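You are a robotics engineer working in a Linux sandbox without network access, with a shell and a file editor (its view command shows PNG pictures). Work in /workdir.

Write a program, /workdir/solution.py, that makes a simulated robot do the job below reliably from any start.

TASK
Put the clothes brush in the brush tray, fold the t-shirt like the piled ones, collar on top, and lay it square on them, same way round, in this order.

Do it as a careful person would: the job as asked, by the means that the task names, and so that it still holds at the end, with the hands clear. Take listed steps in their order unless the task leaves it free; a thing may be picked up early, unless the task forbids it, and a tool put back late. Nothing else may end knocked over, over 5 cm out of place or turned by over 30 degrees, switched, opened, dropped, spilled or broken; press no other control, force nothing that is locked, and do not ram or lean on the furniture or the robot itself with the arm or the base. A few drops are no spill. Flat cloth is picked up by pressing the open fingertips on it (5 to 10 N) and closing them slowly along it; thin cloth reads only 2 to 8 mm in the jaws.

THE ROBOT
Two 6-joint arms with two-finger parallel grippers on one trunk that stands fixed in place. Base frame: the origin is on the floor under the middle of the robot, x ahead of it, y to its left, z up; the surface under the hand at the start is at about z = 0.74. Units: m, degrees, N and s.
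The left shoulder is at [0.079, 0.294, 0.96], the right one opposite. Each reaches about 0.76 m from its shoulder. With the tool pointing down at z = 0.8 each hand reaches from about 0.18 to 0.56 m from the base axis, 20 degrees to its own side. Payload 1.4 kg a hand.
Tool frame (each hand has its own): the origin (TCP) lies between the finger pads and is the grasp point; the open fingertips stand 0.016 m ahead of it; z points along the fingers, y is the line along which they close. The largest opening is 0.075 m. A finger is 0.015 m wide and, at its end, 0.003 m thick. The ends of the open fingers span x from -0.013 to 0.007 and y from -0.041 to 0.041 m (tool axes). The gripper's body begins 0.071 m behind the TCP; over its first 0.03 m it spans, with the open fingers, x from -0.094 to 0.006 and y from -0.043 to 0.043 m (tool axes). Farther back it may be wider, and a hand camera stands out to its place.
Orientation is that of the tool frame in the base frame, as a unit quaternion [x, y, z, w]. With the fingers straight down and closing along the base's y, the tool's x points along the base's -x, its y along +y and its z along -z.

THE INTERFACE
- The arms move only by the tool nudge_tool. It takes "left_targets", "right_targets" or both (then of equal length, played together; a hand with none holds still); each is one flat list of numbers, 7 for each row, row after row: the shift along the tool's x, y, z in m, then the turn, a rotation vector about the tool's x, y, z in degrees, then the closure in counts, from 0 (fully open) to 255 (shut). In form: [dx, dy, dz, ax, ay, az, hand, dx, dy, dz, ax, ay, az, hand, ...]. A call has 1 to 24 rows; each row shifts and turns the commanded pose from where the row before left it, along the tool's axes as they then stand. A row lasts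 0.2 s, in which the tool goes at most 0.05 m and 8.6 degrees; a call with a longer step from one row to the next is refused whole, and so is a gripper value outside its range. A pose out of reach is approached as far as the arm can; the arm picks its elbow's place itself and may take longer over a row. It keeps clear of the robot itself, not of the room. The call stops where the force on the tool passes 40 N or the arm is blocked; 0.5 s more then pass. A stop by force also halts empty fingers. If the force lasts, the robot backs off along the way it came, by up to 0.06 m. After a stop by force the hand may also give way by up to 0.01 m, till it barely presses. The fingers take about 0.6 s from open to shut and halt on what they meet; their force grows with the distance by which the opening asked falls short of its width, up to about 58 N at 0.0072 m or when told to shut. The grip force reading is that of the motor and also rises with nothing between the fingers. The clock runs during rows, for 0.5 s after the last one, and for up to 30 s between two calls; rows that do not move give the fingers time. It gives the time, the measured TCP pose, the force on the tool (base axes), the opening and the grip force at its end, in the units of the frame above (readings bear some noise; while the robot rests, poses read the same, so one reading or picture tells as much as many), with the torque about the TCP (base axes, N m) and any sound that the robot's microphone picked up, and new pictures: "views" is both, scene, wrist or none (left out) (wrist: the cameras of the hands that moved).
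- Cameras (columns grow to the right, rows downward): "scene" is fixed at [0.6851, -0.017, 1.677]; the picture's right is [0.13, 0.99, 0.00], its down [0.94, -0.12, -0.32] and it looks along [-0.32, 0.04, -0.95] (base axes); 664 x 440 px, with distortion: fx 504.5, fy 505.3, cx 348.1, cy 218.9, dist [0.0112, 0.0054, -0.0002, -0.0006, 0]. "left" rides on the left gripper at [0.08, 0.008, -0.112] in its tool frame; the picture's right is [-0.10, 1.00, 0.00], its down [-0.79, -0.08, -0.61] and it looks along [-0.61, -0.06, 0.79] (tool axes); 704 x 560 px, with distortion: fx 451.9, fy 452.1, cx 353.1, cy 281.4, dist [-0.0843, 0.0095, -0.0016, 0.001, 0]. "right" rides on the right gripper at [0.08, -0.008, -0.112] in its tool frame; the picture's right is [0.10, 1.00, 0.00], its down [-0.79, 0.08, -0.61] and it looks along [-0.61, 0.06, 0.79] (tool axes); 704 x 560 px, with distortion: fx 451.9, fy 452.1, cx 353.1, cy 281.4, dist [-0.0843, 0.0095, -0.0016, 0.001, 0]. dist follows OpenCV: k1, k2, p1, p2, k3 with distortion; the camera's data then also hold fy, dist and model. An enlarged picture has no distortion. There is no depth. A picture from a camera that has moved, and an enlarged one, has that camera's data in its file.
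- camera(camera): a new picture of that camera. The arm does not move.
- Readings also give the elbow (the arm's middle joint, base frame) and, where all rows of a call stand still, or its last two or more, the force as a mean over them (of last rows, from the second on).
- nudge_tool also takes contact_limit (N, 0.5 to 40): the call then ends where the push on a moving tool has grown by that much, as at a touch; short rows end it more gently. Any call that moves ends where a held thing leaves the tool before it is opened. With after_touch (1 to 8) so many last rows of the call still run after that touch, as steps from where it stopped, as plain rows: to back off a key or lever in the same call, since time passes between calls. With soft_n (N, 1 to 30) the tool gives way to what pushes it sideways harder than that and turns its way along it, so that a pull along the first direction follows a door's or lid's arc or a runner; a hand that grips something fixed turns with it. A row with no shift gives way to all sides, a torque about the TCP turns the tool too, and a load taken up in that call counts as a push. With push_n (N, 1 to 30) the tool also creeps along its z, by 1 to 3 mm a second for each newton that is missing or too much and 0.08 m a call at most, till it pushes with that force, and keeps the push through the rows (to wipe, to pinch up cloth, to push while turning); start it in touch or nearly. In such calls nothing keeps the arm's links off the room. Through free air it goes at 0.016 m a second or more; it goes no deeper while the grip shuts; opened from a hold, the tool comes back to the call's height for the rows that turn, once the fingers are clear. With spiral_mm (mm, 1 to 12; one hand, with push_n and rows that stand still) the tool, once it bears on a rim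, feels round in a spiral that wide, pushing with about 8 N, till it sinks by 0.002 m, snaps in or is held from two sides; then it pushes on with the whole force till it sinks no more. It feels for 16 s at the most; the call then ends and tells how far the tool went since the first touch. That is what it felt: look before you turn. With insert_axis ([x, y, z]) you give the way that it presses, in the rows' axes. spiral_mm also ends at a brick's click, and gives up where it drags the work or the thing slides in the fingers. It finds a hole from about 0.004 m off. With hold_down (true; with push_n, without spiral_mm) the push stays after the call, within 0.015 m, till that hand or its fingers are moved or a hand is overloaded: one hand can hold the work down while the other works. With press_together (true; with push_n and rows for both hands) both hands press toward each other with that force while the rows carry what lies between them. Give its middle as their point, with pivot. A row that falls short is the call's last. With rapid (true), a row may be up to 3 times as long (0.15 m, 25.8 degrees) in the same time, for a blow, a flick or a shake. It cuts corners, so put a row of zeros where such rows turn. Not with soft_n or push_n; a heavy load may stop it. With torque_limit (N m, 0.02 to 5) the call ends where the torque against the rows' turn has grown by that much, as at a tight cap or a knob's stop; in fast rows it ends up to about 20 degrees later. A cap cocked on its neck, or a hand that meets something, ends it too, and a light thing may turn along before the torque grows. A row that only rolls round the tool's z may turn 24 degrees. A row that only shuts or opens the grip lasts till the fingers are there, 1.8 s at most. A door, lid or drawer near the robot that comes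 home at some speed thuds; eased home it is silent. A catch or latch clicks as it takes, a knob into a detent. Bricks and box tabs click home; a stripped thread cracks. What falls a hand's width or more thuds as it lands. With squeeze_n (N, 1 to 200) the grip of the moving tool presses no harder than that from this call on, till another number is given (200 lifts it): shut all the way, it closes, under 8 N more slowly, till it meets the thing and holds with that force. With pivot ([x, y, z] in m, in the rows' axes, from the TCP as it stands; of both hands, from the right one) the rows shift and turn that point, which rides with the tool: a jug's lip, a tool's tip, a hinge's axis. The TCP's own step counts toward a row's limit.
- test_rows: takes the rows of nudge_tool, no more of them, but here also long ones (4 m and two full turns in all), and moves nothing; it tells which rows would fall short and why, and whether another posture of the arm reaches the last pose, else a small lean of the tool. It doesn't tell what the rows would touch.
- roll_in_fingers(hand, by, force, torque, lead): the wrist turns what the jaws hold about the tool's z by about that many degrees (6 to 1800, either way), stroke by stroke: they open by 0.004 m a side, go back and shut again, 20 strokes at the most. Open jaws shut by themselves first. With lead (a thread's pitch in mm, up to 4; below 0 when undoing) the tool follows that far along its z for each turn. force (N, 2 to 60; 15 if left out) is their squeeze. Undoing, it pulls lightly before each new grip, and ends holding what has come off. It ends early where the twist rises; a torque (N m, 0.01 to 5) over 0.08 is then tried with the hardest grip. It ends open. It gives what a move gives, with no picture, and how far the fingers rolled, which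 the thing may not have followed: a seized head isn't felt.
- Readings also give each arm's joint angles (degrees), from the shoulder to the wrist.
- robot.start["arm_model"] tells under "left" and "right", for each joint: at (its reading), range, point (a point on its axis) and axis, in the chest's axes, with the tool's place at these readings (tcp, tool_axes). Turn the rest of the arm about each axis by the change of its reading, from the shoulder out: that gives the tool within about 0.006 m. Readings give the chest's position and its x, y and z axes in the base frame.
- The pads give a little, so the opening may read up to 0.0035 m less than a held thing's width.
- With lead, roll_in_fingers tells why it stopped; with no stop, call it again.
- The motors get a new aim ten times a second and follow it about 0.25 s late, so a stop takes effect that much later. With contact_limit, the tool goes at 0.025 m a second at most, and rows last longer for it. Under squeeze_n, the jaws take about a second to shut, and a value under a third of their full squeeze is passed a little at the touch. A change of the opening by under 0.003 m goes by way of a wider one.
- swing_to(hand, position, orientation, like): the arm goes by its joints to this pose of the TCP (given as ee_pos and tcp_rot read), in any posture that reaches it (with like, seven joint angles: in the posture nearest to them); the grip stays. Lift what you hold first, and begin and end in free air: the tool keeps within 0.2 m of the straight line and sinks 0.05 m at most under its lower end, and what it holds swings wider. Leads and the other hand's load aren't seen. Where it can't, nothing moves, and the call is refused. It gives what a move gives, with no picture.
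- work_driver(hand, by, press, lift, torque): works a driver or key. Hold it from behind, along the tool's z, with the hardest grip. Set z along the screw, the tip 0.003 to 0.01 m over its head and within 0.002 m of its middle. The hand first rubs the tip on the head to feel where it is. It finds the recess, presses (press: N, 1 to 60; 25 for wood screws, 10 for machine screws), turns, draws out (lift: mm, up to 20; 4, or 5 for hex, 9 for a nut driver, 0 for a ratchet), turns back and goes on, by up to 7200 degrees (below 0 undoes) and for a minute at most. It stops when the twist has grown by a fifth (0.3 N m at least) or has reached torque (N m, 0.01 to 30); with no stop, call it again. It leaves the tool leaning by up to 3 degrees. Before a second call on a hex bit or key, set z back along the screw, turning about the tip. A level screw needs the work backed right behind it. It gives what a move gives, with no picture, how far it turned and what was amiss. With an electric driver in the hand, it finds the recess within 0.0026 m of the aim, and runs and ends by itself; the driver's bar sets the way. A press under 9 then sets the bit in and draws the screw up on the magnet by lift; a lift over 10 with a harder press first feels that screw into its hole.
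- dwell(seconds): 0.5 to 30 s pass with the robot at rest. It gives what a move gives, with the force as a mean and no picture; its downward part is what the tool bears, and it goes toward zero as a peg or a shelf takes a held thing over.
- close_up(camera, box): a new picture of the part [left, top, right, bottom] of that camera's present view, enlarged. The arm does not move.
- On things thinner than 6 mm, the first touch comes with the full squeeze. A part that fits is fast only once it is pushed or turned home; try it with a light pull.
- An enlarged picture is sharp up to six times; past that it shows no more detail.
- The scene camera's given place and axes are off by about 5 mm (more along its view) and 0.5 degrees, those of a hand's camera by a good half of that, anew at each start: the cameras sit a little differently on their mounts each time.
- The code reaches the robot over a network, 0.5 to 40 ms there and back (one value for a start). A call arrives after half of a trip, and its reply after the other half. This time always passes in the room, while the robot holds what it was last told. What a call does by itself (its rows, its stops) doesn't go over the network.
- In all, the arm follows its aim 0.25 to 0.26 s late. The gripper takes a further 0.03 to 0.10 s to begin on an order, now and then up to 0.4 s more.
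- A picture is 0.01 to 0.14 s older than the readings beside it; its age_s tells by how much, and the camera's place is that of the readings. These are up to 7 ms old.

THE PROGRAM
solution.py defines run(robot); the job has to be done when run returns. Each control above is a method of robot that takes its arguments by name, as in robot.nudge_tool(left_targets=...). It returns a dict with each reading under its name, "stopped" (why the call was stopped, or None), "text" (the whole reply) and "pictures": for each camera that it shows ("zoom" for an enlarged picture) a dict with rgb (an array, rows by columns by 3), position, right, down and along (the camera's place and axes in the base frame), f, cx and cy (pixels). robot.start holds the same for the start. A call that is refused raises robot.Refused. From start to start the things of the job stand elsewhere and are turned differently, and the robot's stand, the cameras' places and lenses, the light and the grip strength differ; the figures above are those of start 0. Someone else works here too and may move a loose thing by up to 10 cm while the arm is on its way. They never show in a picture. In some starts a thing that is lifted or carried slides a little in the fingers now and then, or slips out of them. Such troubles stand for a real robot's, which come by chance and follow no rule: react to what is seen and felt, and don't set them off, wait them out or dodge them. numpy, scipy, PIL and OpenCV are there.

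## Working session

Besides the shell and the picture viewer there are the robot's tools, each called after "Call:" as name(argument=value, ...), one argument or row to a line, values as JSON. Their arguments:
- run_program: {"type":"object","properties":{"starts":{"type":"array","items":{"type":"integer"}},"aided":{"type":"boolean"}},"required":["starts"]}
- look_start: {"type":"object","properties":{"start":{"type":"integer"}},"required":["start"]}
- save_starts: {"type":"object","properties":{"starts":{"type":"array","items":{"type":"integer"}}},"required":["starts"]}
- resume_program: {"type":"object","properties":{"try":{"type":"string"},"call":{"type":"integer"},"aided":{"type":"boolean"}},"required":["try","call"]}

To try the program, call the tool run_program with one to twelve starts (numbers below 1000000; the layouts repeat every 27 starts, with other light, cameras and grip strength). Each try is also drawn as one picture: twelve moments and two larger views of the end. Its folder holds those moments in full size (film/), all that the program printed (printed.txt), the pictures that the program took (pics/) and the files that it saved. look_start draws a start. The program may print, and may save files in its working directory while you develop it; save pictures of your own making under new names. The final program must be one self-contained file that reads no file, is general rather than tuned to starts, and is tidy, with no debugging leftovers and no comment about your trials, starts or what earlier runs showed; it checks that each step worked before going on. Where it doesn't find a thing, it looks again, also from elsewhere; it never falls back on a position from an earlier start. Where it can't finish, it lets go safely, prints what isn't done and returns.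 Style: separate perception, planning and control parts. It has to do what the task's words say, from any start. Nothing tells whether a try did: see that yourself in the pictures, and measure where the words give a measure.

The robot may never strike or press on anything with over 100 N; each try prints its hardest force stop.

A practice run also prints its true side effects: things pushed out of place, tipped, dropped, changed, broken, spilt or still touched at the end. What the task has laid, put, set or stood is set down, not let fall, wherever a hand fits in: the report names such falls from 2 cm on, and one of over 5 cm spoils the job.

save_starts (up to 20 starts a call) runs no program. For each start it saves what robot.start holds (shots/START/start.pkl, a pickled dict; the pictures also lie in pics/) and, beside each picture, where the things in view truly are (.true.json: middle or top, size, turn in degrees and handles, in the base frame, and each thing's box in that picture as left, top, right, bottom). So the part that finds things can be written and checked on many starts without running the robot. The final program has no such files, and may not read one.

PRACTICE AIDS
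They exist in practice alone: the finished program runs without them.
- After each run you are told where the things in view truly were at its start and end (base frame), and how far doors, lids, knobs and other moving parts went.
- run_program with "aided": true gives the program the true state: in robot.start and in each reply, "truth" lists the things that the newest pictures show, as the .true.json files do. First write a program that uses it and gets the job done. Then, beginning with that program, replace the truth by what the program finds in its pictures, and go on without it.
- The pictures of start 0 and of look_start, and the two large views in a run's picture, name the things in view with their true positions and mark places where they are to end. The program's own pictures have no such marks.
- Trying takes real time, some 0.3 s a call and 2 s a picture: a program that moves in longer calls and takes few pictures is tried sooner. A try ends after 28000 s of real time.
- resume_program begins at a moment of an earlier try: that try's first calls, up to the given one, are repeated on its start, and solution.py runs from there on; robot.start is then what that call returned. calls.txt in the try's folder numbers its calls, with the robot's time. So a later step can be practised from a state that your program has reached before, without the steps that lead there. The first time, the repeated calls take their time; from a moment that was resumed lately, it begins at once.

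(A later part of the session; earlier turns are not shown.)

View /tmp/m.png

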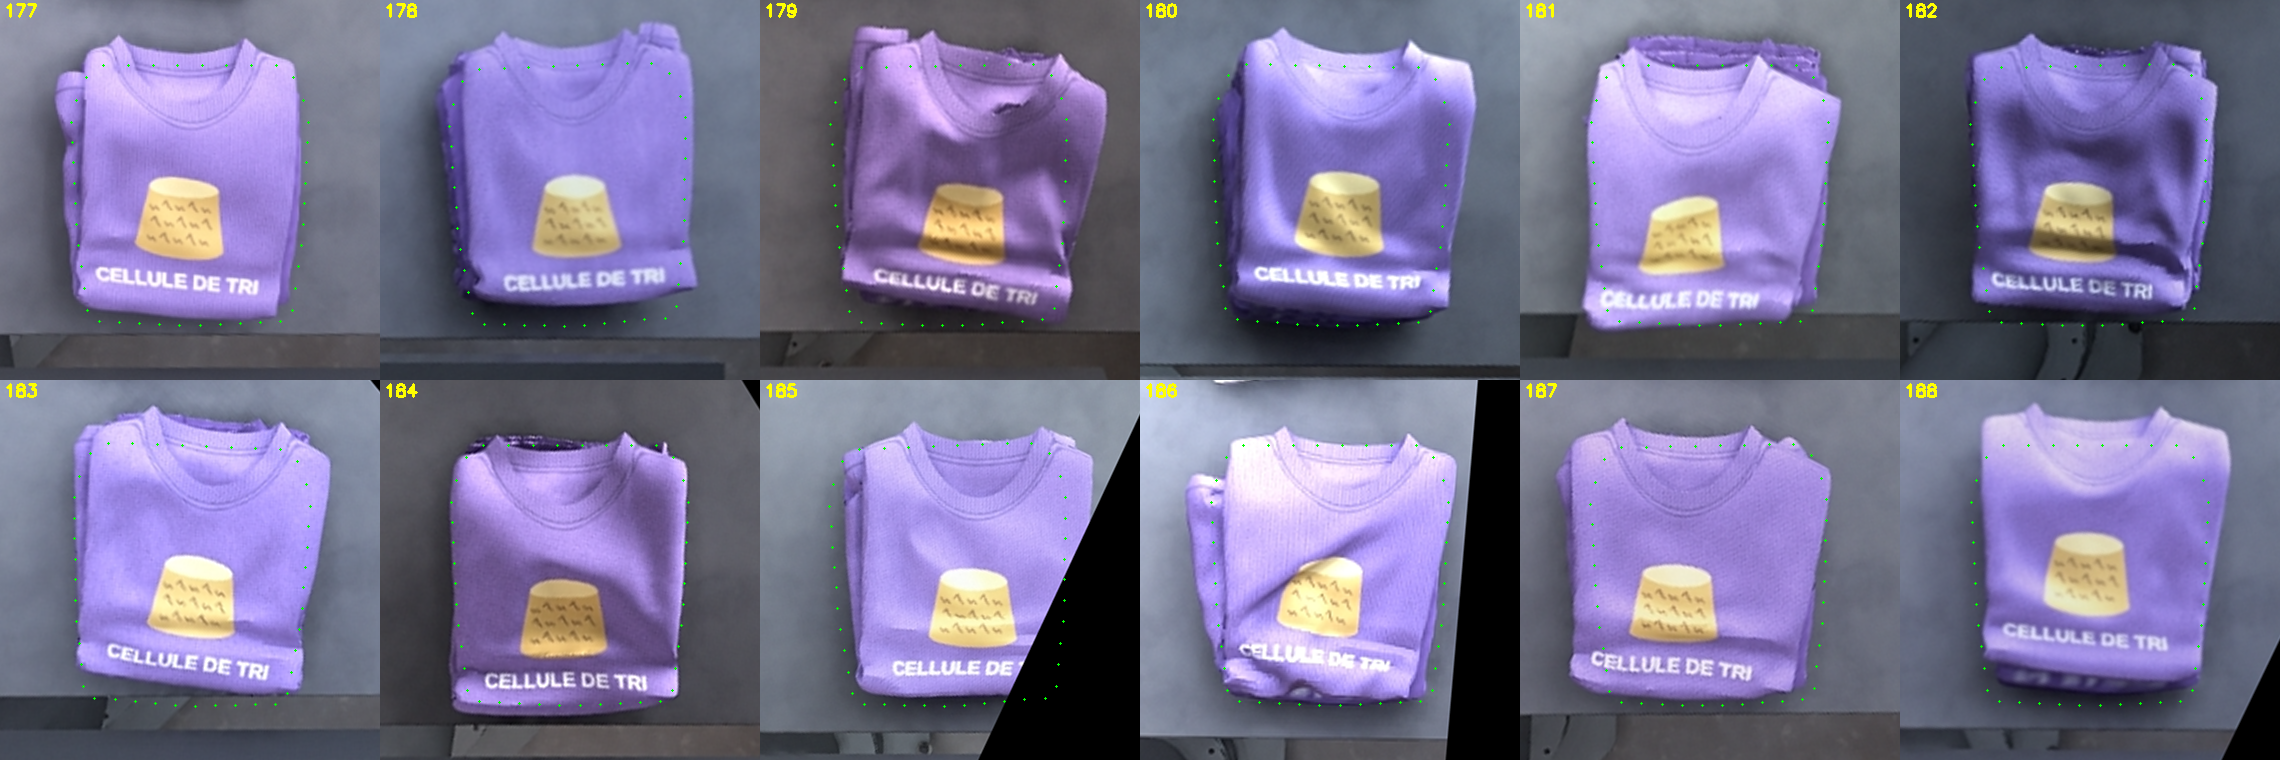

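Call:
run_program(
  starts=[189,190,191,192,193,194,195,196,197,198,199,200],
)

```text
start 189: the program ran to its end; ended at 207 s after 171 calls; force stops 0; side effects: none; picture: runs/056_start189/film.png
truly, at the start (base frame, m): clothes brush middle [0.47, 0.14, 0.761], turned -25.0 degrees; brush tray top [0.613, -0.196, 0.744], turned -108.0 degrees; purple t-shirt middle [0.469, 0.24, 0.742], its own corners (two of the hem, then the upper outer ends) [[0.209, 0.058, 0.742], [0.209, 0.422, 0.743], [0.596, 0.515, 0.743], [0.596, -0.035, 0.743]], the middle of its top edge [0.693, 0.24, 0.742], 100% lying open; folded purple t-shirt middle [0.334, -0.216, 0.792], turned -90.0 degrees; folded purple t-shirt middle [0.334, -0.214, 0.771], turned -89.0 degrees; folded purple t-shirt middle [0.337, -0.222, 0.75], turned -91.0 degrees; brush tray middle [0.613, -0.196, 0.752], turned -108.0 degrees
truly, at the end (base frame, m): clothes brush middle [0.62, -0.192, 0.761], turned -108.0 degrees; brush tray top [0.613, -0.196, 0.744], turned -108.0 degrees; purple t-shirt middle [0.326, -0.226, 0.815], its own corners (two of the hem, then the upper outer ends) [[0.415, -0.135, 0.809], [0.426, -0.287, 0.809], [0.371, -0.177, 0.818], [0.37, -0.306, 0.823]], the middle of its top edge [0.454, -0.249, 0.803], 27% lying open; folded purple t-shirt middle [0.334, -0.216, 0.792], turned -90.0 degrees; folded purple t-shirt middle [0.334, -0.214, 0.771], turned -89.0 degrees; folded purple t-shirt middle [0.337, -0.222, 0.75], turned -91.0 degrees

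start 190: the program ran to its end; ended at 169 s after 142 calls; force stops 0; side effects: none; picture: runs/056_start190/film.png
truly, at the start (base frame, m): clothes brush middle [0.468, 0.094, 0.761], turned -19.0 degrees; brush tray top [0.635, -0.279, 0.744], turned -98.0 degrees; purple t-shirt middle [0.469, 0.19, 0.742], its own corners (two of the hem, then the upper outer ends) [[0.209, 0.008, 0.742], [0.209, 0.372, 0.743], [0.596, 0.465, 0.743], [0.596, -0.085, 0.743]], the middle of its top edge [0.693, 0.19, 0.742], 100% lying open; folded purple t-shirt middle [0.329, -0.237, 0.792], turned -92.0 degrees; folded purple t-shirt middle [0.326, -0.237, 0.771], turned -91.0 degrees; folded purple t-shirt middle [0.332, -0.245, 0.75], turned -93.0 degrees; brush tray middle [0.635, -0.279, 0.752], turned -98.0 degrees
truly, at the end (base frame, m): clothes brush middle [0.638, -0.285, 0.761], turned -99.0 degrees; brush tray top [0.635, -0.279, 0.744], turned -98.0 degrees; purple t-shirt middle [0.319, -0.24, 0.816], its own corners (two of the hem, then the upper outer ends) [[0.413, -0.163, 0.806], [0.449, -0.334, 0.811], [0.367, -0.216, 0.826], [0.36, -0.279, 0.813]], the middle of its top edge [0.433, -0.244, 0.808], 27% lying open; folded purple t-shirt middle [0.329, -0.237, 0.792], turned -92.0 degrees; folded purple t-shirt middle [0.326, -0.237, 0.771], turned -91.0 degrees; folded purple t-shirt middle [0.332, -0.245, 0.75], turned -93.0 degrees

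start 191: the program ran to its end; ended at 182 s after 151 calls; force stops 0; side effects: none; picture: runs/056_start191/film.png
truly, at the start (base frame, m): clothes brush middle [0.47, 0.09, 0.761], turned -25.0 degrees; brush tray top [0.589, -0.301, 0.744], turned -92.0 degrees; purple t-shirt middle [0.469, 0.19, 0.742], its own corners (two of the hem, then the upper outer ends) [[0.209, 0.008, 0.742], [0.209, 0.372, 0.743], [0.596, 0.465, 0.743], [0.596, -0.085, 0.743]], the middle of its top edge [0.693, 0.19, 0.742], 100% lying open; folded purple t-shirt middle [0.335, -0.249, 0.792], turned -89.0 degrees; folded purple t-shirt middle [0.336, -0.247, 0.771], turned -88.0 degrees; folded purple t-shirt middle [0.339, -0.255, 0.75], turned -91.0 degrees; brush tray middle [0.589, -0.301, 0.752], turned -92.0 degrees
truly, at the end (base frame, m): clothes brush middle [0.578, -0.304, 0.761], turned -91.0 degrees; brush tray top [0.589, -0.301, 0.744], turned -92.0 degrees; purple t-shirt middle [0.327, -0.246, 0.815], its own corners (two of the hem, then the upper outer ends) [[0.449, -0.187, 0.802], [0.448, -0.312, 0.814], [0.37, -0.198, 0.821], [0.354, -0.324, 0.819]], the middle of its top edge [0.446, -0.253, 0.812], 26% lying open; folded purple t-shirt middle [0.335, -0.249, 0.792], turned -89.0 degrees; folded purple t-shirt middle [0.336, -0.247, 0.771], turned -88.0 degrees; folded purple t-shirt middle [0.339, -0.255, 0.75], turned -91.0 degrees

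start 192: the program ran to its end; ended at 197 s after 161 calls; force stops 0; side effects: none; picture: runs/056_start192/film.png
truly, at the start (base frame, m): clothes brush middle [0.47, 0.14, 0.761], turned -25.0 degrees; brush tray top [0.628, -0.176, 0.744], turned -86.0 degrees; purple t-shirt middle [0.469, 0.24, 0.742], its own corners (two of the hem, then the upper outer ends) [[0.209, 0.058, 0.742], [0.209, 0.422, 0.743], [0.596, 0.515, 0.743], [0.596, -0.035, 0.743]], the middle of its top edge [0.693, 0.24, 0.742], 100% lying open; folded purple t-shirt middle [0.327, -0.21, 0.792], turned -87.0 degrees; folded purple t-shirt middle [0.329, -0.207, 0.771], turned -86.0 degrees; folded purple t-shirt middle [0.334, -0.214, 0.75], turned -89.0 degrees; brush tray middle [0.628, -0.176, 0.752], turned -86.0 degrees
truly, at the end (base frame, m): clothes brush middle [0.63, -0.171, 0.761], turned -86.0 degrees; brush tray top [0.628, -0.176, 0.744], turned -86.0 degrees; purple t-shirt middle [0.325, -0.194, 0.817], its own corners (two of the hem, then the upper outer ends) [[0.427, -0.129, 0.804], [0.437, -0.272, 0.81], [0.377, -0.154, 0.823], [0.363, -0.243, 0.818]], the middle of its top edge [0.44, -0.194, 0.81], 26% lying open; folded purple t-shirt middle [0.327, -0.21, 0.792], turned -87.0 degrees; folded purple t-shirt middle [0.329, -0.207, 0.771], turned -86.0 degrees; folded purple t-shirt middle [0.334, -0.214, 0.75], turned -89.0 degrees

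start 193: the program ran to its end; ended at 40 s after 49 calls; force stops 0; side effects: vt brush was dropped, not set down; clothes brush was let fall 5 cm into its place; picture: runs/056_start193/film.png
truly, at the start (base frame, m): clothes brush middle [0.52, 0.09, 0.761], turned -25.0 degrees; brush tray top [0.721, -0.203, 0.744], turned -82.0 degrees; purple t-shirt middle [0.519, 0.19, 0.742], its own corners (two of the hem, then the upper outer ends) [[0.259, 0.008, 0.742], [0.259, 0.372, 0.743], [0.646, 0.465, 0.743], [0.646, -0.085, 0.743]], the middle of its top edge [0.743, 0.19, 0.742], 100% lying open; folded purple t-shirt middle [0.378, -0.247, 0.792], turned -90.0 degrees; folded purple t-shirt middle [0.378, -0.246, 0.771], turned -88.0 degrees; folded purple t-shirt middle [0.382, -0.253, 0.75], turned -91.0 degrees
truly, at the end (base frame, m): clothes brush middle [0.647, -0.001, 0.761], turned -51.0 degrees; brush tray top [0.721, -0.203, 0.744], turned -82.0 degrees; purple t-shirt middle [0.519, 0.19, 0.742], its own corners (two of the hem, then the upper outer ends) [[0.26, 0.007, 0.742], [0.259, 0.372, 0.742], [0.646, 0.465, 0.742], [0.646, -0.083, 0.742]], the middle of its top edge [0.743, 0.19, 0.742], 100% lying open; folded purple t-shirt middle [0.378, -0.247, 0.792], turned -90.0 degrees; folded purple t-shirt middle [0.378, -0.246, 0.771], turned -88.0 degrees; folded purple t-shirt middle [0.382, -0.253, 0.75], turned -91.0 degrees
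Not done: putting the brush in its tray, folding the t-shirt, laying it square on the pile (the brush did not stay in the tray).

start 194: the program ran to its end; ended at 190 s after 153 calls; force stops 0; side effects: none; picture: runs/056_start194/film.png
truly, at the start (base frame, m): clothes brush middle [0.464, 0.153, 0.761], turned 2.0 degrees; brush tray top [0.603, -0.209, 0.744], turned -98.0 degrees; purple t-shirt middle [0.469, 0.24, 0.742], its own corners (two of the hem, then the upper outer ends) [[0.209, 0.058, 0.742], [0.209, 0.422, 0.743], [0.596, 0.515, 0.743], [0.596, -0.035, 0.743]], the middle of its top edge [0.693, 0.24, 0.742], 100% lying open; folded purple t-shirt middle [0.333, -0.22, 0.792], turned -91.0 degrees; folded purple t-shirt middle [0.331, -0.22, 0.771], turned -90.0 degrees; folded purple t-shirt middle [0.336, -0.227, 0.75], turned -92.0 degrees; brush tray middle [0.603, -0.209, 0.752], turned -98.0 degrees
truly, at the end (base frame, m): clothes brush middle [0.606, -0.205, 0.761], turned -86.0 degrees; brush tray top [0.603, -0.209, 0.744], turned -98.0 degrees; purple t-shirt middle [0.332, -0.218, 0.816], its own corners (two of the hem, then the upper outer ends) [[0.427, -0.132, 0.808], [0.431, -0.295, 0.815], [0.386, -0.183, 0.808], [0.372, -0.213, 0.811]], the middle of its top edge [0.448, -0.24, 0.804], 27% lying open; folded purple t-shirt middle [0.333, -0.22, 0.792], turned -91.0 degrees; folded purple t-shirt middle [0.331, -0.22, 0.771], turned -90.0 degrees; folded purple t-shirt middle [0.336, -0.227, 0.75], turned -92.0 degrees

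start 195: the program ran to its end; ended at 172 s after 141 calls; force stops 0; side effects: none; picture: runs/056_start195/film.png
truly, at the start (base frame, m): clothes brush middle [0.47, 0.04, 0.761], turned -25.0 degrees; brush tray top [0.574, -0.296, 0.744], turned -81.0 degrees; purple t-shirt middle [0.469, 0.14, 0.742], its own corners (two of the hem, then the upper outer ends) [[0.209, -0.042, 0.742], [0.209, 0.322, 0.743], [0.596, 0.415, 0.743], [0.596, -0.135, 0.743]], the middle of its top edge [0.693, 0.14, 0.742], 100% lying open; folded purple t-shirt middle [0.333, -0.331, 0.792], turned -92.0 degrees; folded purple t-shirt middle [0.33, -0.332, 0.771], turned -91.0 degrees; folded purple t-shirt middle [0.336, -0.339, 0.75], turned -94.0 degrees
truly, at the end (base frame, m): clothes brush middle [0.571, -0.293, 0.761], turned -80.0 degrees; brush tray top [0.574, -0.296, 0.744], turned -81.0 degrees; purple t-shirt middle [0.336, -0.332, 0.818], its own corners (two of the hem, then the upper outer ends) [[0.455, -0.288, 0.804], [0.453, -0.429, 0.813], [0.403, -0.301, 0.832], [0.37, -0.384, 0.815]], the middle of its top edge [0.45, -0.333, 0.809], 25% lying open; folded purple t-shirt middle [0.333, -0.331, 0.792], turned -92.0 degrees; folded purple t-shirt middle [0.33, -0.332, 0.771], turned -91.0 degrees; folded purple t-shirt middle [0.336, -0.339, 0.75], turned -94.0 degrees

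start 196: the program ran to its end; ended at 164 s after 129 calls; force stops 0; side effects: none; picture: runs/056_start196/film.png
truly, at the start (base frame, m): clothes brush middle [0.517, 0.097, 0.761], turned -12.0 degrees; brush tray top [0.658, -0.208, 0.744], turned -121.0 degrees; purple t-shirt middle [0.519, 0.19, 0.742], its own corners (two of the hem, then the upper outer ends) [[0.259, 0.008, 0.742], [0.259, 0.372, 0.743], [0.646, 0.465, 0.743], [0.646, -0.085, 0.743]], the middle of its top edge [0.743, 0.19, 0.742], 100% lying open; folded purple t-shirt middle [0.383, -0.24, 0.792], turned -88.0 degrees; folded purple t-shirt middle [0.384, -0.238, 0.771], turned -87.0 degrees; folded purple t-shirt middle [0.388, -0.245, 0.75], turned -90.0 degrees
truly, at the end (base frame, m): clothes brush middle [0.644, -0.206, 0.761], turned 59.0 degrees; brush tray top [0.654, -0.207, 0.744], turned -120.0 degrees; purple t-shirt middle [0.387, -0.229, 0.817], its own corners (two of the hem, then the upper outer ends) [[0.491, -0.142, 0.805], [0.49, -0.283, 0.809], [0.453, -0.203, 0.814], [0.437, -0.288, 0.828]], the middle of its top edge [0.503, -0.231, 0.801], 26% lying open; folded purple t-shirt middle [0.383, -0.24, 0.792], turned -88.0 degrees; folded purple t-shirt middle [0.384, -0.238, 0.771], turned -87.0 degrees; folded purple t-shirt middle [0.388, -0.245, 0.75], turned -90.0 degrees

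start 197: the program ran to its end; ended at 151 s after 127 calls; force stops 0; side effects: none; picture: runs/056_start197/film.png
truly, at the start (base frame, m): clothes brush middle [0.467, 0.062, 0.761], turned 0.0 degrees; brush tray top [0.658, -0.272, 0.744], turned -99.0 degrees; purple t-shirt middle [0.469, 0.14, 0.742], its own corners (two of the hem, then the upper outer ends) [[0.209, -0.042, 0.742], [0.209, 0.322, 0.743], [0.596, 0.415, 0.743], [0.596, -0.135, 0.743]], the middle of its top edge [0.693, 0.14, 0.742], 100% lying open; folded purple t-shirt middle [0.332, -0.261, 0.792], turned -92.0 degrees; folded purple t-shirt middle [0.329, -0.262, 0.771], turned -91.0 degrees; folded purple t-shirt middle [0.335, -0.27, 0.75], turned -94.0 degrees; brush tray middle [0.658, -0.272, 0.752], turned -99.0 degrees
truly, at the end (base frame, m): clothes brush middle [0.654, -0.283, 0.761], turned 72.0 degrees; brush tray top [0.658, -0.272, 0.744], turned -99.0 degrees; purple t-shirt middle [0.331, -0.258, 0.815], its own corners (two of the hem, then the upper outer ends) [[0.457, -0.201, 0.81], [0.437, -0.333, 0.81], [0.386, -0.213, 0.81], [0.367, -0.299, 0.819]], the middle of its top edge [0.446, -0.263, 0.807], 27% lying open; folded purple t-shirt middle [0.332, -0.261, 0.792], turned -92.0 degrees; folded purple t-shirt middle [0.329, -0.262, 0.771], turned -91.0 degrees; folded purple t-shirt middle [0.335, -0.27, 0.75], turned -94.0 degrees

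start 198: the program ran to its end; ended at 162 s after 137 calls; force stops 0; side effects: none; picture: runs/056_start198/film.png
truly, at the start (base frame, m): clothes brush middle [0.471, 0.044, 0.761], turned -23.0 degrees; brush tray top [0.601, -0.259, 0.744], turned -54.0 degrees; purple t-shirt middle [0.469, 0.14, 0.742], its own corners (two of the hem, then the upper outer ends) [[0.209, -0.042, 0.742], [0.209, 0.322, 0.743], [0.596, 0.415, 0.743], [0.596, -0.135, 0.743]], the middle of its top edge [0.693, 0.14, 0.742], 100% lying open; folded purple t-shirt middle [0.334, -0.316, 0.792], turned -90.0 degrees; folded purple t-shirt middle [0.334, -0.314, 0.771], turned -89.0 degrees; folded purple t-shirt middle [0.337, -0.322, 0.75], turned -91.0 degrees; brush tray middle [0.601, -0.259, 0.752], turned -54.0 degrees
truly, at the end (base frame, m): clothes brush middle [0.595, -0.263, 0.761], turned -53.0 degrees; brush tray top [0.601, -0.259, 0.744], turned -54.0 degrees; purple t-shirt middle [0.344, -0.319, 0.815], its own corners (two of the hem, then the upper outer ends) [[0.43, -0.276, 0.805], [0.438, -0.426, 0.798], [0.402, -0.289, 0.823], [0.394, -0.362, 0.814]], the middle of its top edge [0.459, -0.326, 0.796], 27% lying open; folded purple t-shirt middle [0.334, -0.316, 0.792], turned -90.0 degrees; folded purple t-shirt middle [0.334, -0.314, 0.771], turned -89.0 degrees; folded purple t-shirt middle [0.337, -0.322, 0.75], turned -91.0 degrees

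start 199: the program ran to its end; ended at 201 s after 155 calls; force stops 0; side effects: none; picture: runs/056_start199/film.png
truly, at the start (base frame, m): clothes brush middle [0.47, 0.09, 0.761], turned -25.0 degrees; brush tray top [0.685, -0.241, 0.744], turned -52.0 degrees; purple t-shirt middle [0.469, 0.19, 0.742], its own corners (two of the hem, then the upper outer ends) [[0.209, 0.008, 0.742], [0.209, 0.372, 0.743], [0.596, 0.465, 0.743], [0.596, -0.085, 0.743]], the middle of its top edge [0.693, 0.19, 0.742], 100% lying open; folded purple t-shirt middle [0.333, -0.254, 0.792], turned -89.0 degrees; folded purple t-shirt middle [0.334, -0.252, 0.771], turned -88.0 degrees; folded purple t-shirt middle [0.337, -0.259, 0.75], turned -90.0 degrees
truly, at the end (base frame, m): clothes brush middle [0.687, -0.24, 0.761], turned -52.0 degrees; brush tray top [0.685, -0.241, 0.744], turned -52.0 degrees; purple t-shirt middle [0.339, -0.246, 0.815], its own corners (two of the hem, then the upper outer ends) [[0.463, -0.194, 0.796], [0.453, -0.321, 0.813], [0.389, -0.222, 0.815], [0.378, -0.29, 0.82]], the middle of its top edge [0.457, -0.262, 0.804], 28% lying open; folded purple t-shirt middle [0.333, -0.254, 0.792], turned -89.0 degrees; folded purple t-shirt middle [0.334, -0.252, 0.771], turned -88.0 degrees; folded purple t-shirt middle [0.337, -0.259, 0.75], turned -90.0 degrees

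start 200: the program ran to its end; ended at 156 s after 129 calls; force stops 0; side effects: none; picture: runs/056_start200/film.png
truly, at the start (base frame, m): clothes brush middle [0.462, 0.094, 0.761], turned -26.0 degrees; brush tray top [0.587, -0.259, 0.744], turned -108.0 degrees; purple t-shirt middle [0.469, 0.19, 0.742], its own corners (two of the hem, then the upper outer ends) [[0.209, 0.008, 0.742], [0.209, 0.372, 0.743], [0.596, 0.465, 0.743], [0.596, -0.085, 0.743]], the middle of its top edge [0.693, 0.19, 0.742], 100% lying open; folded purple t-shirt middle [0.334, -0.263, 0.792], turned -91.0 degrees; folded purple t-shirt middle [0.332, -0.263, 0.771], turned -90.0 degrees; folded purple t-shirt middle [0.337, -0.271, 0.75], turned -93.0 degrees; brush tray middle [0.587, -0.259, 0.752], turned -108.0 degrees
truly, at the end (base frame, m): clothes brush middle [0.573, -0.253, 0.761], turned 70.0 degrees; brush tray top [0.586, -0.258, 0.744], turned -108.0 degrees; purple t-shirt middle [0.324, -0.249, 0.819], its own corners (two of the hem, then the upper outer ends) [[0.401, -0.192, 0.805], [0.424, -0.284, 0.808], [0.381, -0.229, 0.814], [0.372, -0.309, 0.829]], the middle of its top edge [0.442, -0.273, 0.804], 26% lying open; folded purple t-shirt middle [0.334, -0.263, 0.792], turned -91.0 degrees; folded purple t-shirt middle [0.332, -0.263, 0.771], turned -90.0 degrees; folded purple t-shirt middle [0.337, -0.271, 0.75], turned -93.0 degrees
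```

```bash
cd /workdir; ls; cat src/0_head.py; cat src/2_plan.py
```

```text
__pycache__
dev
pics
runs
shots
solution.py
src
start0
"""Put the clothes brush in its tray, fold the t-shirt and lay it on the pile.

The shirt lies face down with its collar away from the robot. Its sides are
folded in by the cuffs and its hem is folded up to the collar. The packet is
then spun half round on the table and turned over onto the pile, so that it
ends face up with the collar at the far side, like the piled ones.

Lengths are in metres and angles in degrees, in the robot's base frame.
"""
import contextlib
import functools
import itertools
from collections import namedtuple

import cv2
import numpy as np
from scipy import ndimage
from scipy.optimize import least_squares
from scipy.spatial.transform import Rotation

TABLE = 0.74
BRUSH_SIZE = (0.12, 0.042)
BRUSH_TOP = 0.779
TRAY_SIZE = (0.19, 0.10)
TRAY_TOP = 0.765
PILE_TOP = 0.802
# Left halves of outlines, as (distance towards the collar, distance to the left):
# a piled shirt's from its middle, the flat shirt's from the middle of its hem.
PILE_HALF = [(-0.122, 0.0), (-0.117, 0.09), (-0.04, 0.101), (0.07, 0.106), (0.111, 0.088),
             (0.111, 0.0)]
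SHIRT_HALF = [(0.0, 0.0), (0.0, 0.182), (0.295, 0.183), (0.28, 0.222), (0.385, 0.28),
              (0.458, 0.158), (0.488, 0.07), (0.503, 0.057), (0.486, 0.0)]
CUFF = (0.34, 0.255)    # the middle of the left cuff
CUFF_SLANT = 30         # between a cuff's edge and the shirt's length
HALF_WIDTH = 0.097      # to fold the shirt to; it widens to that of the piled ones when lifted

CARRY = 0.045           # lifted by this much, the brush just clears the rim of the tray
SAG = 0.02              # how far it may slide down in the jaws and still be held
FULL_GAP = 0.075
CLOTH_GAP = 0.001       # shut jaws read more than this with cloth between them
BRUSH_GAP = 0.025       # and more than this with the brush
PRESS = 6               # newtons on cloth that is being pinched
TIP = 0.016             # the fingertips stand this far ahead of the TCP
# How far a hand (three wrist joints, TCP) and the scene camera (turn, shift) tend to be off.
HAND_SPREADS = [3, 2, 3, 0.005, 0.005, 0.005]
SCENE_SPREADS = [0.4, 0.4, 0.4, 0.004, 0.004, 0.009]


class Failed(Exception):
    """A step could not be done."""


# ---------------------------------------------------------------- geometry

def vec(*values):
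    return np.array(values, float)


UP = vec(0, 0, 1)
FLAT = vec(1, 1, 0)


def unit(v):
    return v / np.linalg.norm(v, axis=-1, keepdims=True)


def towards(heading):
    return vec(np.cos(np.radians(heading)), np.sin(np.radians(heading)), 0)


def heading_of(v):
    return np.degrees(np.arctan2(v[1], v[0]))


def wrapped(angle, period=360):
    return (angle + period / 2) % period - period / 2


def at_height(point, z):
    return vec(point[0], point[1], z)


def corners(xs, ys, zs):
    return np.array(list(itertools.product(xs, ys, zs)), float)


def turn_about(axis, angle):
    return Rotation.from_rotvec(unit(axis) * angle, degrees=True).as_matrix()


def rigid(turn, pivot, shift=0.0):
    """The 4x4 motion that turns by a rotation vector about `pivot` and then shifts."""
    motion = np.eye(4)
    motion[:3, :3] = Rotation.from_rotvec(turn, degrees=True).as_matrix()
    motion[:3, 3] = pivot - motion[:3, :3] @ pivot + shift
    return motion


def moved(motion, points):
    return points @ motion[:3, :3].T + motion[:3, 3]


def turn_between(first, second):
    """Rotation vector from one orientation to another, in the first one's axes."""
    return Rotation.from_matrix(first.T @ second).as_rotvec(degrees=True)


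def between(first, second, share):
    """The orientation that lies this share of the way from one to another."""
    turn = Rotation.from_rotvec(share * turn_between(first, second), degrees=True)
    return first @ turn.as_matrix()


def tool(yaw, lean=0.0, side=0.0):
    """Fingers down and closing across `yaw`; `lean` points them along it, `side` to its left."""
    turn = Rotation.from_euler("ZXY", [yaw, side, -lean], degrees=True)
    return turn.as_matrix() @ np.diag([-1.0, 1.0, -1.0])


class Place(namedtuple("Place", "x y heading")):
    """Where a thing lies on the table."""

    def at(self, ahead=0.0, left=0.0, z=TABLE):
        return vec(self.x, self.y, z) + ahead * self.ahead + left * self.left

    def local(self, points):
        """How far ahead and how far to the left the points are."""
        return (points - self.at()) @ self.ahead, (points - self.at()) @ self.left

    def shifted(self, shift):
        return Place(self.x + shift[0], self.y + shift[1], self.heading)

    def distance(self, other):
        return np.hypot(self.x - other.x, self.y - other.y)

    @property
    def ahead(self):
        return towards(self.heading)

    @property
    def left(self):
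        return towards(self.heading + 90)


# ---------------------------------------------------------------- planning

class Arm:
    """Closed-form inverse kinematics of one arm, from the model the robot gives."""

    MARGINS = np.array([(5, 5, 36, 6, 5, 4), (5, 5, 5, 6, 5, 4)])   # free at each range's ends

    def __init__(self, model, chest):
        self.turning = [i for i, axis in enumerate(model["axis"]) if any(axis)]
        self.at, self.range, points, axes = (np.array(model[key], float)[self.turning]
                                             for key in ("at", "range", "point", "axis"))
        self.errors = np.zeros(6)
        self.base, shoulder, elbow, knuckle, tilt, roll = points + chest
        tcp, rot = model["tcp"] + chest, np.array(model["tool_axes"]).T
        wrist = roll + axes[5] * ((tilt - roll) @ axes[5])
        out = unit((wrist - self.base) * FLAT)
        across = np.cross(UP, out)
        self.wrist = rot.T @ (wrist - tcp)
        self.shoulder = complex((shoulder - self.base) @ out, shoulder[2] - self.base[2])
        self.upper, self.fore, self.palm = (
            np.linalg.norm(np.cross(b - a, axis)) for a, b, axis in
            ((shoulder, elbow, across), (elbow, knuckle, across), (knuckle, wrist, axes[4])))
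        self.signs = np.sign((axes * [UP, -across, -across, -across, out, rot[:, 2]]).sum(1))
        self.zero = self.at - self.signs * self.link_angles(tcp, rot)

    def link_angles(self, pos, rot):
        """Each link's angle to the one before it; the elbow is straight for a pose too far."""
        wrist = pos + rot @ self.wrist - self.base
        out = unit(wrist * FLAT)
        x, y, z = np.moveaxis((np.cross(UP, out)[..., None] * rot).sum(-2), -1, 0)
        pitch = np.arctan2((rot[..., 2] * out).sum(-1), -rot[..., 2, 2])
        span = ((wrist * out).sum(-1) + 1j * wrist[..., 2] - self.shoulder
                + self.palm * 1j * np.exp(1j * pitch))
        cosine = (self.upper ** 2 + abs(span) ** 2 - self.fore ** 2) / (2 * self.upper * abs(span))
        upper = np.angle(span) + np.arccos(np.clip(cosine, -1, 1))
        fore = np.angle(span - self.upper * np.exp(1j * upper))
        return np.degrees(np.stack([np.arctan2(out[..., 1], out[..., 0]), upper, fore - upper,
                                    pitch - fore, np.arcsin(z.clip(-1, 1)), np.arctan2(x, y)], -1))

    def joints(self, pos, rot):
        return self.zero + self.signs * self.link_angles(pos, rot)

    def displacement(self, pos, rot, errors):
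        """The motion from a read pose to the true one.

        `errors` holds how far the wrist's three joints are off, then how far the TCP is.
        """
        across = np.cross(UP, unit((pos + rot @ self.wrist - self.base) * FLAT))
        axes = np.array([across, unit(np.cross(across, rot[:, 2])), rot[:, 2]])
        return rigid(errors[:3] @ axes, pos, errors[3:])

    def true_pose(self, pos, rot):
        motion = self.displacement(pos, rot, self.errors)
        return moved(motion, pos), motion[:3, :3] @ rot

    def command_for(self, pos, rot):
        """The pose to ask for so that the tool truly gets to this one."""
        motion = self.displacement(pos, rot, -self.errors)
        return moved(motion, pos), motion[:3, :3] @ rot

    def allows(self, joints):
        return np.all((joints > self.range[:, 0] + self.MARGINS[0])
                      & (joints < self.range[:, 1] - self.MARGINS[1]), axis=-1)

    def reaches(self, pos, rot):
        return self.allows(self.joints(*self.command_for(pos, rot)))

    def azimuth(self, pos):
        return heading_of(pos - self.base)

    def within_reach(self, pos, rot):
        """The orientation nearest to `rot` that the arm can take at `pos`."""
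        if self.reaches(pos, rot):
            return rot
        turns, tilts = deviations()
        options = turns @ rot @ tilts
        motion = self.displacement(pos, rot, -self.errors)
        possible = self.allows(self.joints(moved(motion, pos), motion[:3, :3] @ options))
        if not possible.any():
            raise Failed(f"the place {np.round(pos, 2)} is out of reach")
        return options[possible.argmax()]


@functools.cache
def deviations():
    """Turns about the vertical and tilts of the tool; those that spoil a grasp least come first."""
    angles = corners(range(-40, 41, 5), range(-60, 61, 3), range(-48, 49, 3))
    angles = angles[np.argsort(angles ** 2 @ (2, 1, 3))]
    return (Rotation.from_rotvec(angles[:, :1] * UP, degrees=True).as_matrix(),
            Rotation.from_euler("YX", angles[:, 1:], degrees=True).as_matrix())


Waypoint = namedtuple("Waypoint", "pos rot gap", defaults=(None, None, None))


def lookout(arm, spot):
    """A pose from which the hand's camera has a clear view of a spot on the table."""
    azimuth = arm.azimuth(spot)
    distance = np.linalg.norm((spot - arm.base) * FLAT)
    reach = np.clip(distance - 0.06, 0.26, 0.47)
    lean = np.degrees(np.arctan2(distance - reach + 0.08, 0.32)) - 22
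    return at_height(arm.base + reach * towards(azimuth), 0.95), tool(azimuth, lean)


class Hold(namedtuple("Hold", "yaw lean side")):
    """How the hand stands to the brush, in the angles of `tool`."""

    @classmethod
    def of(cls, rot):
        yaw, side, pitch = Rotation.from_matrix(rot @ tool(0)).as_euler("ZXY", degrees=True)
        return cls(yaw, -pitch, side)

    @property
    def rot(self):
        return tool(*self)

    @property
    def height(self):
        """Of the TCP, with the pads on the brush's back and the lower finger off the table."""
        return BRUSH_TOP - 0.01 + 0.015 * abs(np.sin(np.radians(self.side)))

    def over(self, place, first):
        """Where the TCP belongs for the brush, picked up with `first`, to settle at `place`."""
        roll = np.radians(self.side - first.side)
        return place.at(z=self.height) - 0.02 * np.sin(roll) * towards(self.yaw + 90)


def possible_hold(arm, place, yaw, lean, sides):
    """The hold at `place` with the first of these sideways tilts that the arm can take, or None."""
    for side in sides:
        hold = Hold(wrapped(yaw), lean, side)
        if all(arm.reaches(place.at(z=hold.height + lift), hold.rot) for lift in (0, 0.05)):
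            return hold
    return None


def plan_set_down(arm, target, first):
    """Cost and hold for standing a brush, picked up with `first`, lengthwise at `target`."""
    sides = sorted(range(-48, 49, 4), key=lambda side: abs(side - first.side / 2))
    options = []
    for flip, askew, pitch in itertools.product((0, 180), (0, -10, 10), (0, -8, 8)):
        hold = possible_hold(arm, target, target.heading + flip + askew, first.lean + pitch, sides)
        if hold:
            options.append(((hold.side - first.side) ** 2 / 15 + hold.side ** 2 / 60
                            + 0.7 * abs(askew) + abs(pitch), hold))
    return min(options, default=(np.inf, None))


def plan_pick(arm, brush, target):
    """The hold for picking the brush up that suits the target too; None if there is none."""
    sides = sorted(range(-24, 25, 4), key=abs)
    options = []
    for lean, flip in itertools.product((0, 10, 20, 30), (0, 180)):
        hold = possible_hold(arm, brush, brush.heading + flip, lean, sides)
        cost = plan_set_down(arm, target, hold)[0] if hold else np.inf
        if np.isfinite(cost):
            options.append((cost + hold.side ** 2 / 15 + 0.1 * lean, hold))
    return min(options, default=(np.inf, None))[1]


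def carry_path(arm, start, end, first, last, pile):
    """A low path from one hold to another, which rises towards its end to clear the tray's rim.

    It bows away from the pile, or else rises over that too.
    """
    path = []
    for share in np.linspace(0, 1, 7):
        hold = Hold(*np.add(first, share * np.subtract(last, first)))
        pos = at_height(start + share * (end - start), hold.height + CARRY)
        pos[0] += np.sin(np.pi * share) * 0.3 * max(0.0, end[0] - start[0])
        pos[2] += np.interp(np.linalg.norm((end - pos) * FLAT), (0.22, 0.28), (SAG, 0))
        if np.all(np.abs(pile.local(pos)) < 0.19):
            pos[2] += PILE_TOP - TRAY_TOP
        path.append(Waypoint(pos, arm.within_reach(pos, hold.rot)))
    return path


class Style(namedtuple("Style", "gap clear dip scoop thickness")):
    """How an edge of cloth is pinched.

    The jaws' opening, how far outside the edge the outer finger comes down, the tilt that puts
    that finger lower, the share of its way that the inner one is spared, and the edge's thickness.
    """

    def attempts(self):
        """This style, then ones that reach further and further into the cloth."""
        return [self._replace(clear=self.clear - 0.005 * misses) for misses in range(4)]


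CUFF_PINCH = Style(0.035, 0.005, 2, 0.0, 0.004)
SIDE_PINCH = Style(0.03, 0.002, 2, 0.0, 0.008)
HEM_PINCH = Style(0.038, 0.01, 8, 0.6, 0.008)
FOLD_PINCH = Style(0.045, 0.012, 12, 0.7, 0.02)


class Pinch(namedtuple("Pinch", "edge inward rot style flank")):
    """A point of an edge of cloth, the way from it into the cloth, and the tool's orientation.

    Near a corner, `flank` is such a point and way for the edge round the corner.
    """

    @classmethod
    def plan(cls, arm, edge, inward, rot, style, flank=None):
        rot = turn_about(np.cross(inward, UP), style.dip) @ rot
        pinch = cls(at_height(edge, TABLE), inward, rot, style, flank)
        return pinch._replace(rot=arm.within_reach(pinch.tcp, rot))

    @property
    def tcp(self):
        """Where the TCP is when the outer fingertip stands on the table."""
        closing = self.rot[:, 1] * np.sign(self.rot[:, 1] @ self.inward)
        fingertip = self.edge - self.style.clear * self.inward
        return fingertip - TIP * self.rot[:, 2] + self.style.gap / 2 * closing


def clear_of_stand(tip, yaw):
    """An orientation that leans back near the robot, to keep the hand's camera off its stand."""
    return tool(yaw, np.interp(tip[0], (0.22, 0.32), (-33, 0)))


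def arc_path(arm, start, tip, rot, height):
    """An arc from the waypoint `start` that ends with the fingertips at `tip`."""
    end = tip - TIP * arm.within_reach(tip + TIP * UP, rot)[:, 2]
    path = []
    for share in np.linspace(0, 1, 7)[1:]:
        pos = (start.pos + (end - start.pos) * (1 - np.cos(np.pi * share)) / 2
               + height * np.sin(np.pi * share) * UP)
        path.append(Waypoint(pos, arm.within_reach(pos, between(start.rot, rot, share))))
    return path


def plan_tuck(arm, patch, shirt):
    """How to fold in the part that sticks out most at a side; None if none does by much.

    Gives the pinch, and the end of the fingertips' arc with their orientation and its height.
    """
    aheads, lefts = shirt.local(patch.points)
    corner = abs(lefts).argmax()
    if abs(lefts[corner]) < HALF_WIDTH + 0.02:
        return None
    side, at_hem = np.sign(lefts[corner]), aheads[corner] < 0.1
    ahead = max(aheads[corner], 0.012) + (0.022 if at_hem else 0.0)
    half, further = (patch.extent(shirt.at(ahead + more), side * shirt.left) for more in (0, 0.06))
    slant = np.degrees(np.arctan2(half - further, 0.06)).clip(0, 30) if at_hem else 0.0
    edge = shirt.at(ahead, side * half)
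    yaw = shirt.heading - side * slant
    pinch = Pinch.plan(arm, edge, towards(yaw - side * 90), clear_of_stand(edge, yaw), SIDE_PINCH)
    way = 1.4 * (half - HALF_WIDTH) + 0.005
    if at_hem:
        ahead = min(ahead, 0.042)
    tip = shirt.at(ahead, side * (half - 0.015 - way), TABLE + 0.015)
    rot = clear_of_stand(tip, shirt.heading + side * slant / 2)
    return pinch, tip, rot, 0.02 + 0.33 * way


def facing(side, heading):
    """How the hand on this side holds a cross edge of the shirt: leaning towards the other hand."""
    return tool(heading - 90 * side, 23)


def plan_corners(hands, patch, place, inward, style):
    """A pinch for each hand near its own end of the cross edge that runs through `place`."""
    near = place.at() + 0.03 * inward
    ends = {side: patch.extent(near, side * place.left) for side in (1, -1)}
    middle = near + 0.07 * inward + (ends[1] - ends[-1]) / 2 * place.left
    half = np.clip((ends[1] + ends[-1]) / 2 - 0.022, 0.067, 0.095)
    pinches = {}
    for hand in hands:
        outward = hand.side * place.left
        inside = middle + half * outward
        pinches[hand] = Pinch.plan(hand.arm, inside - patch.extent(inside, -inward) * inward,
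                                   inward, facing(hand.side, place.heading), style,
                                   (near + ends[hand.side] * outward, -outward))
    return pinches


def paired_path(arm, side, left, stations):
    """One hand's part in carrying a cross edge through stations (place, distance ahead, height)."""
    path = []
    for place, ahead, z in stations:
        pos = place.at(ahead, left, z)
        path.append(Waypoint(pos, arm.within_reach(pos, facing(side, place.heading))))
    return path


def turnover_stations(packet, length, pile):
    """The way of the packet's fold: up, across to the pile's far edge, then down and back.

    It is one sweep, because the side folds creep open for as long as the packet hangs.
    """
    far, high = length / 2 + 0.014, PILE_TOP + length + 0.025
    return ([(packet, length / 2 - 0.03, 0.87), (packet, 0.09, high - 0.02), (pile, far, high)]
            + [(pile, far - length * back, PILE_TOP + length * up)
               for back, up in ((0, 0.92), (0.2, 0.7), (0.57, 0.42), (0.89, 0.16))])


def slide_path(arm, start, way, turn=0.0):
    """The way of a hand that takes cloth along by pressing on it, and turns it meanwhile."""
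    yaw = arm.azimuth(start) - 0.42 * turn if turn else 0.0
    lean = np.interp(np.linalg.norm((start + way - arm.base) * FLAT), (0.46, 0.6), (0, 30))
    return [Waypoint(pos, arm.within_reach(pos, tool(yaw + share * turn, 0.0 if turn else lean)))
            for share in np.linspace(0, 1, 4) for pos in [start + share * way]]
```

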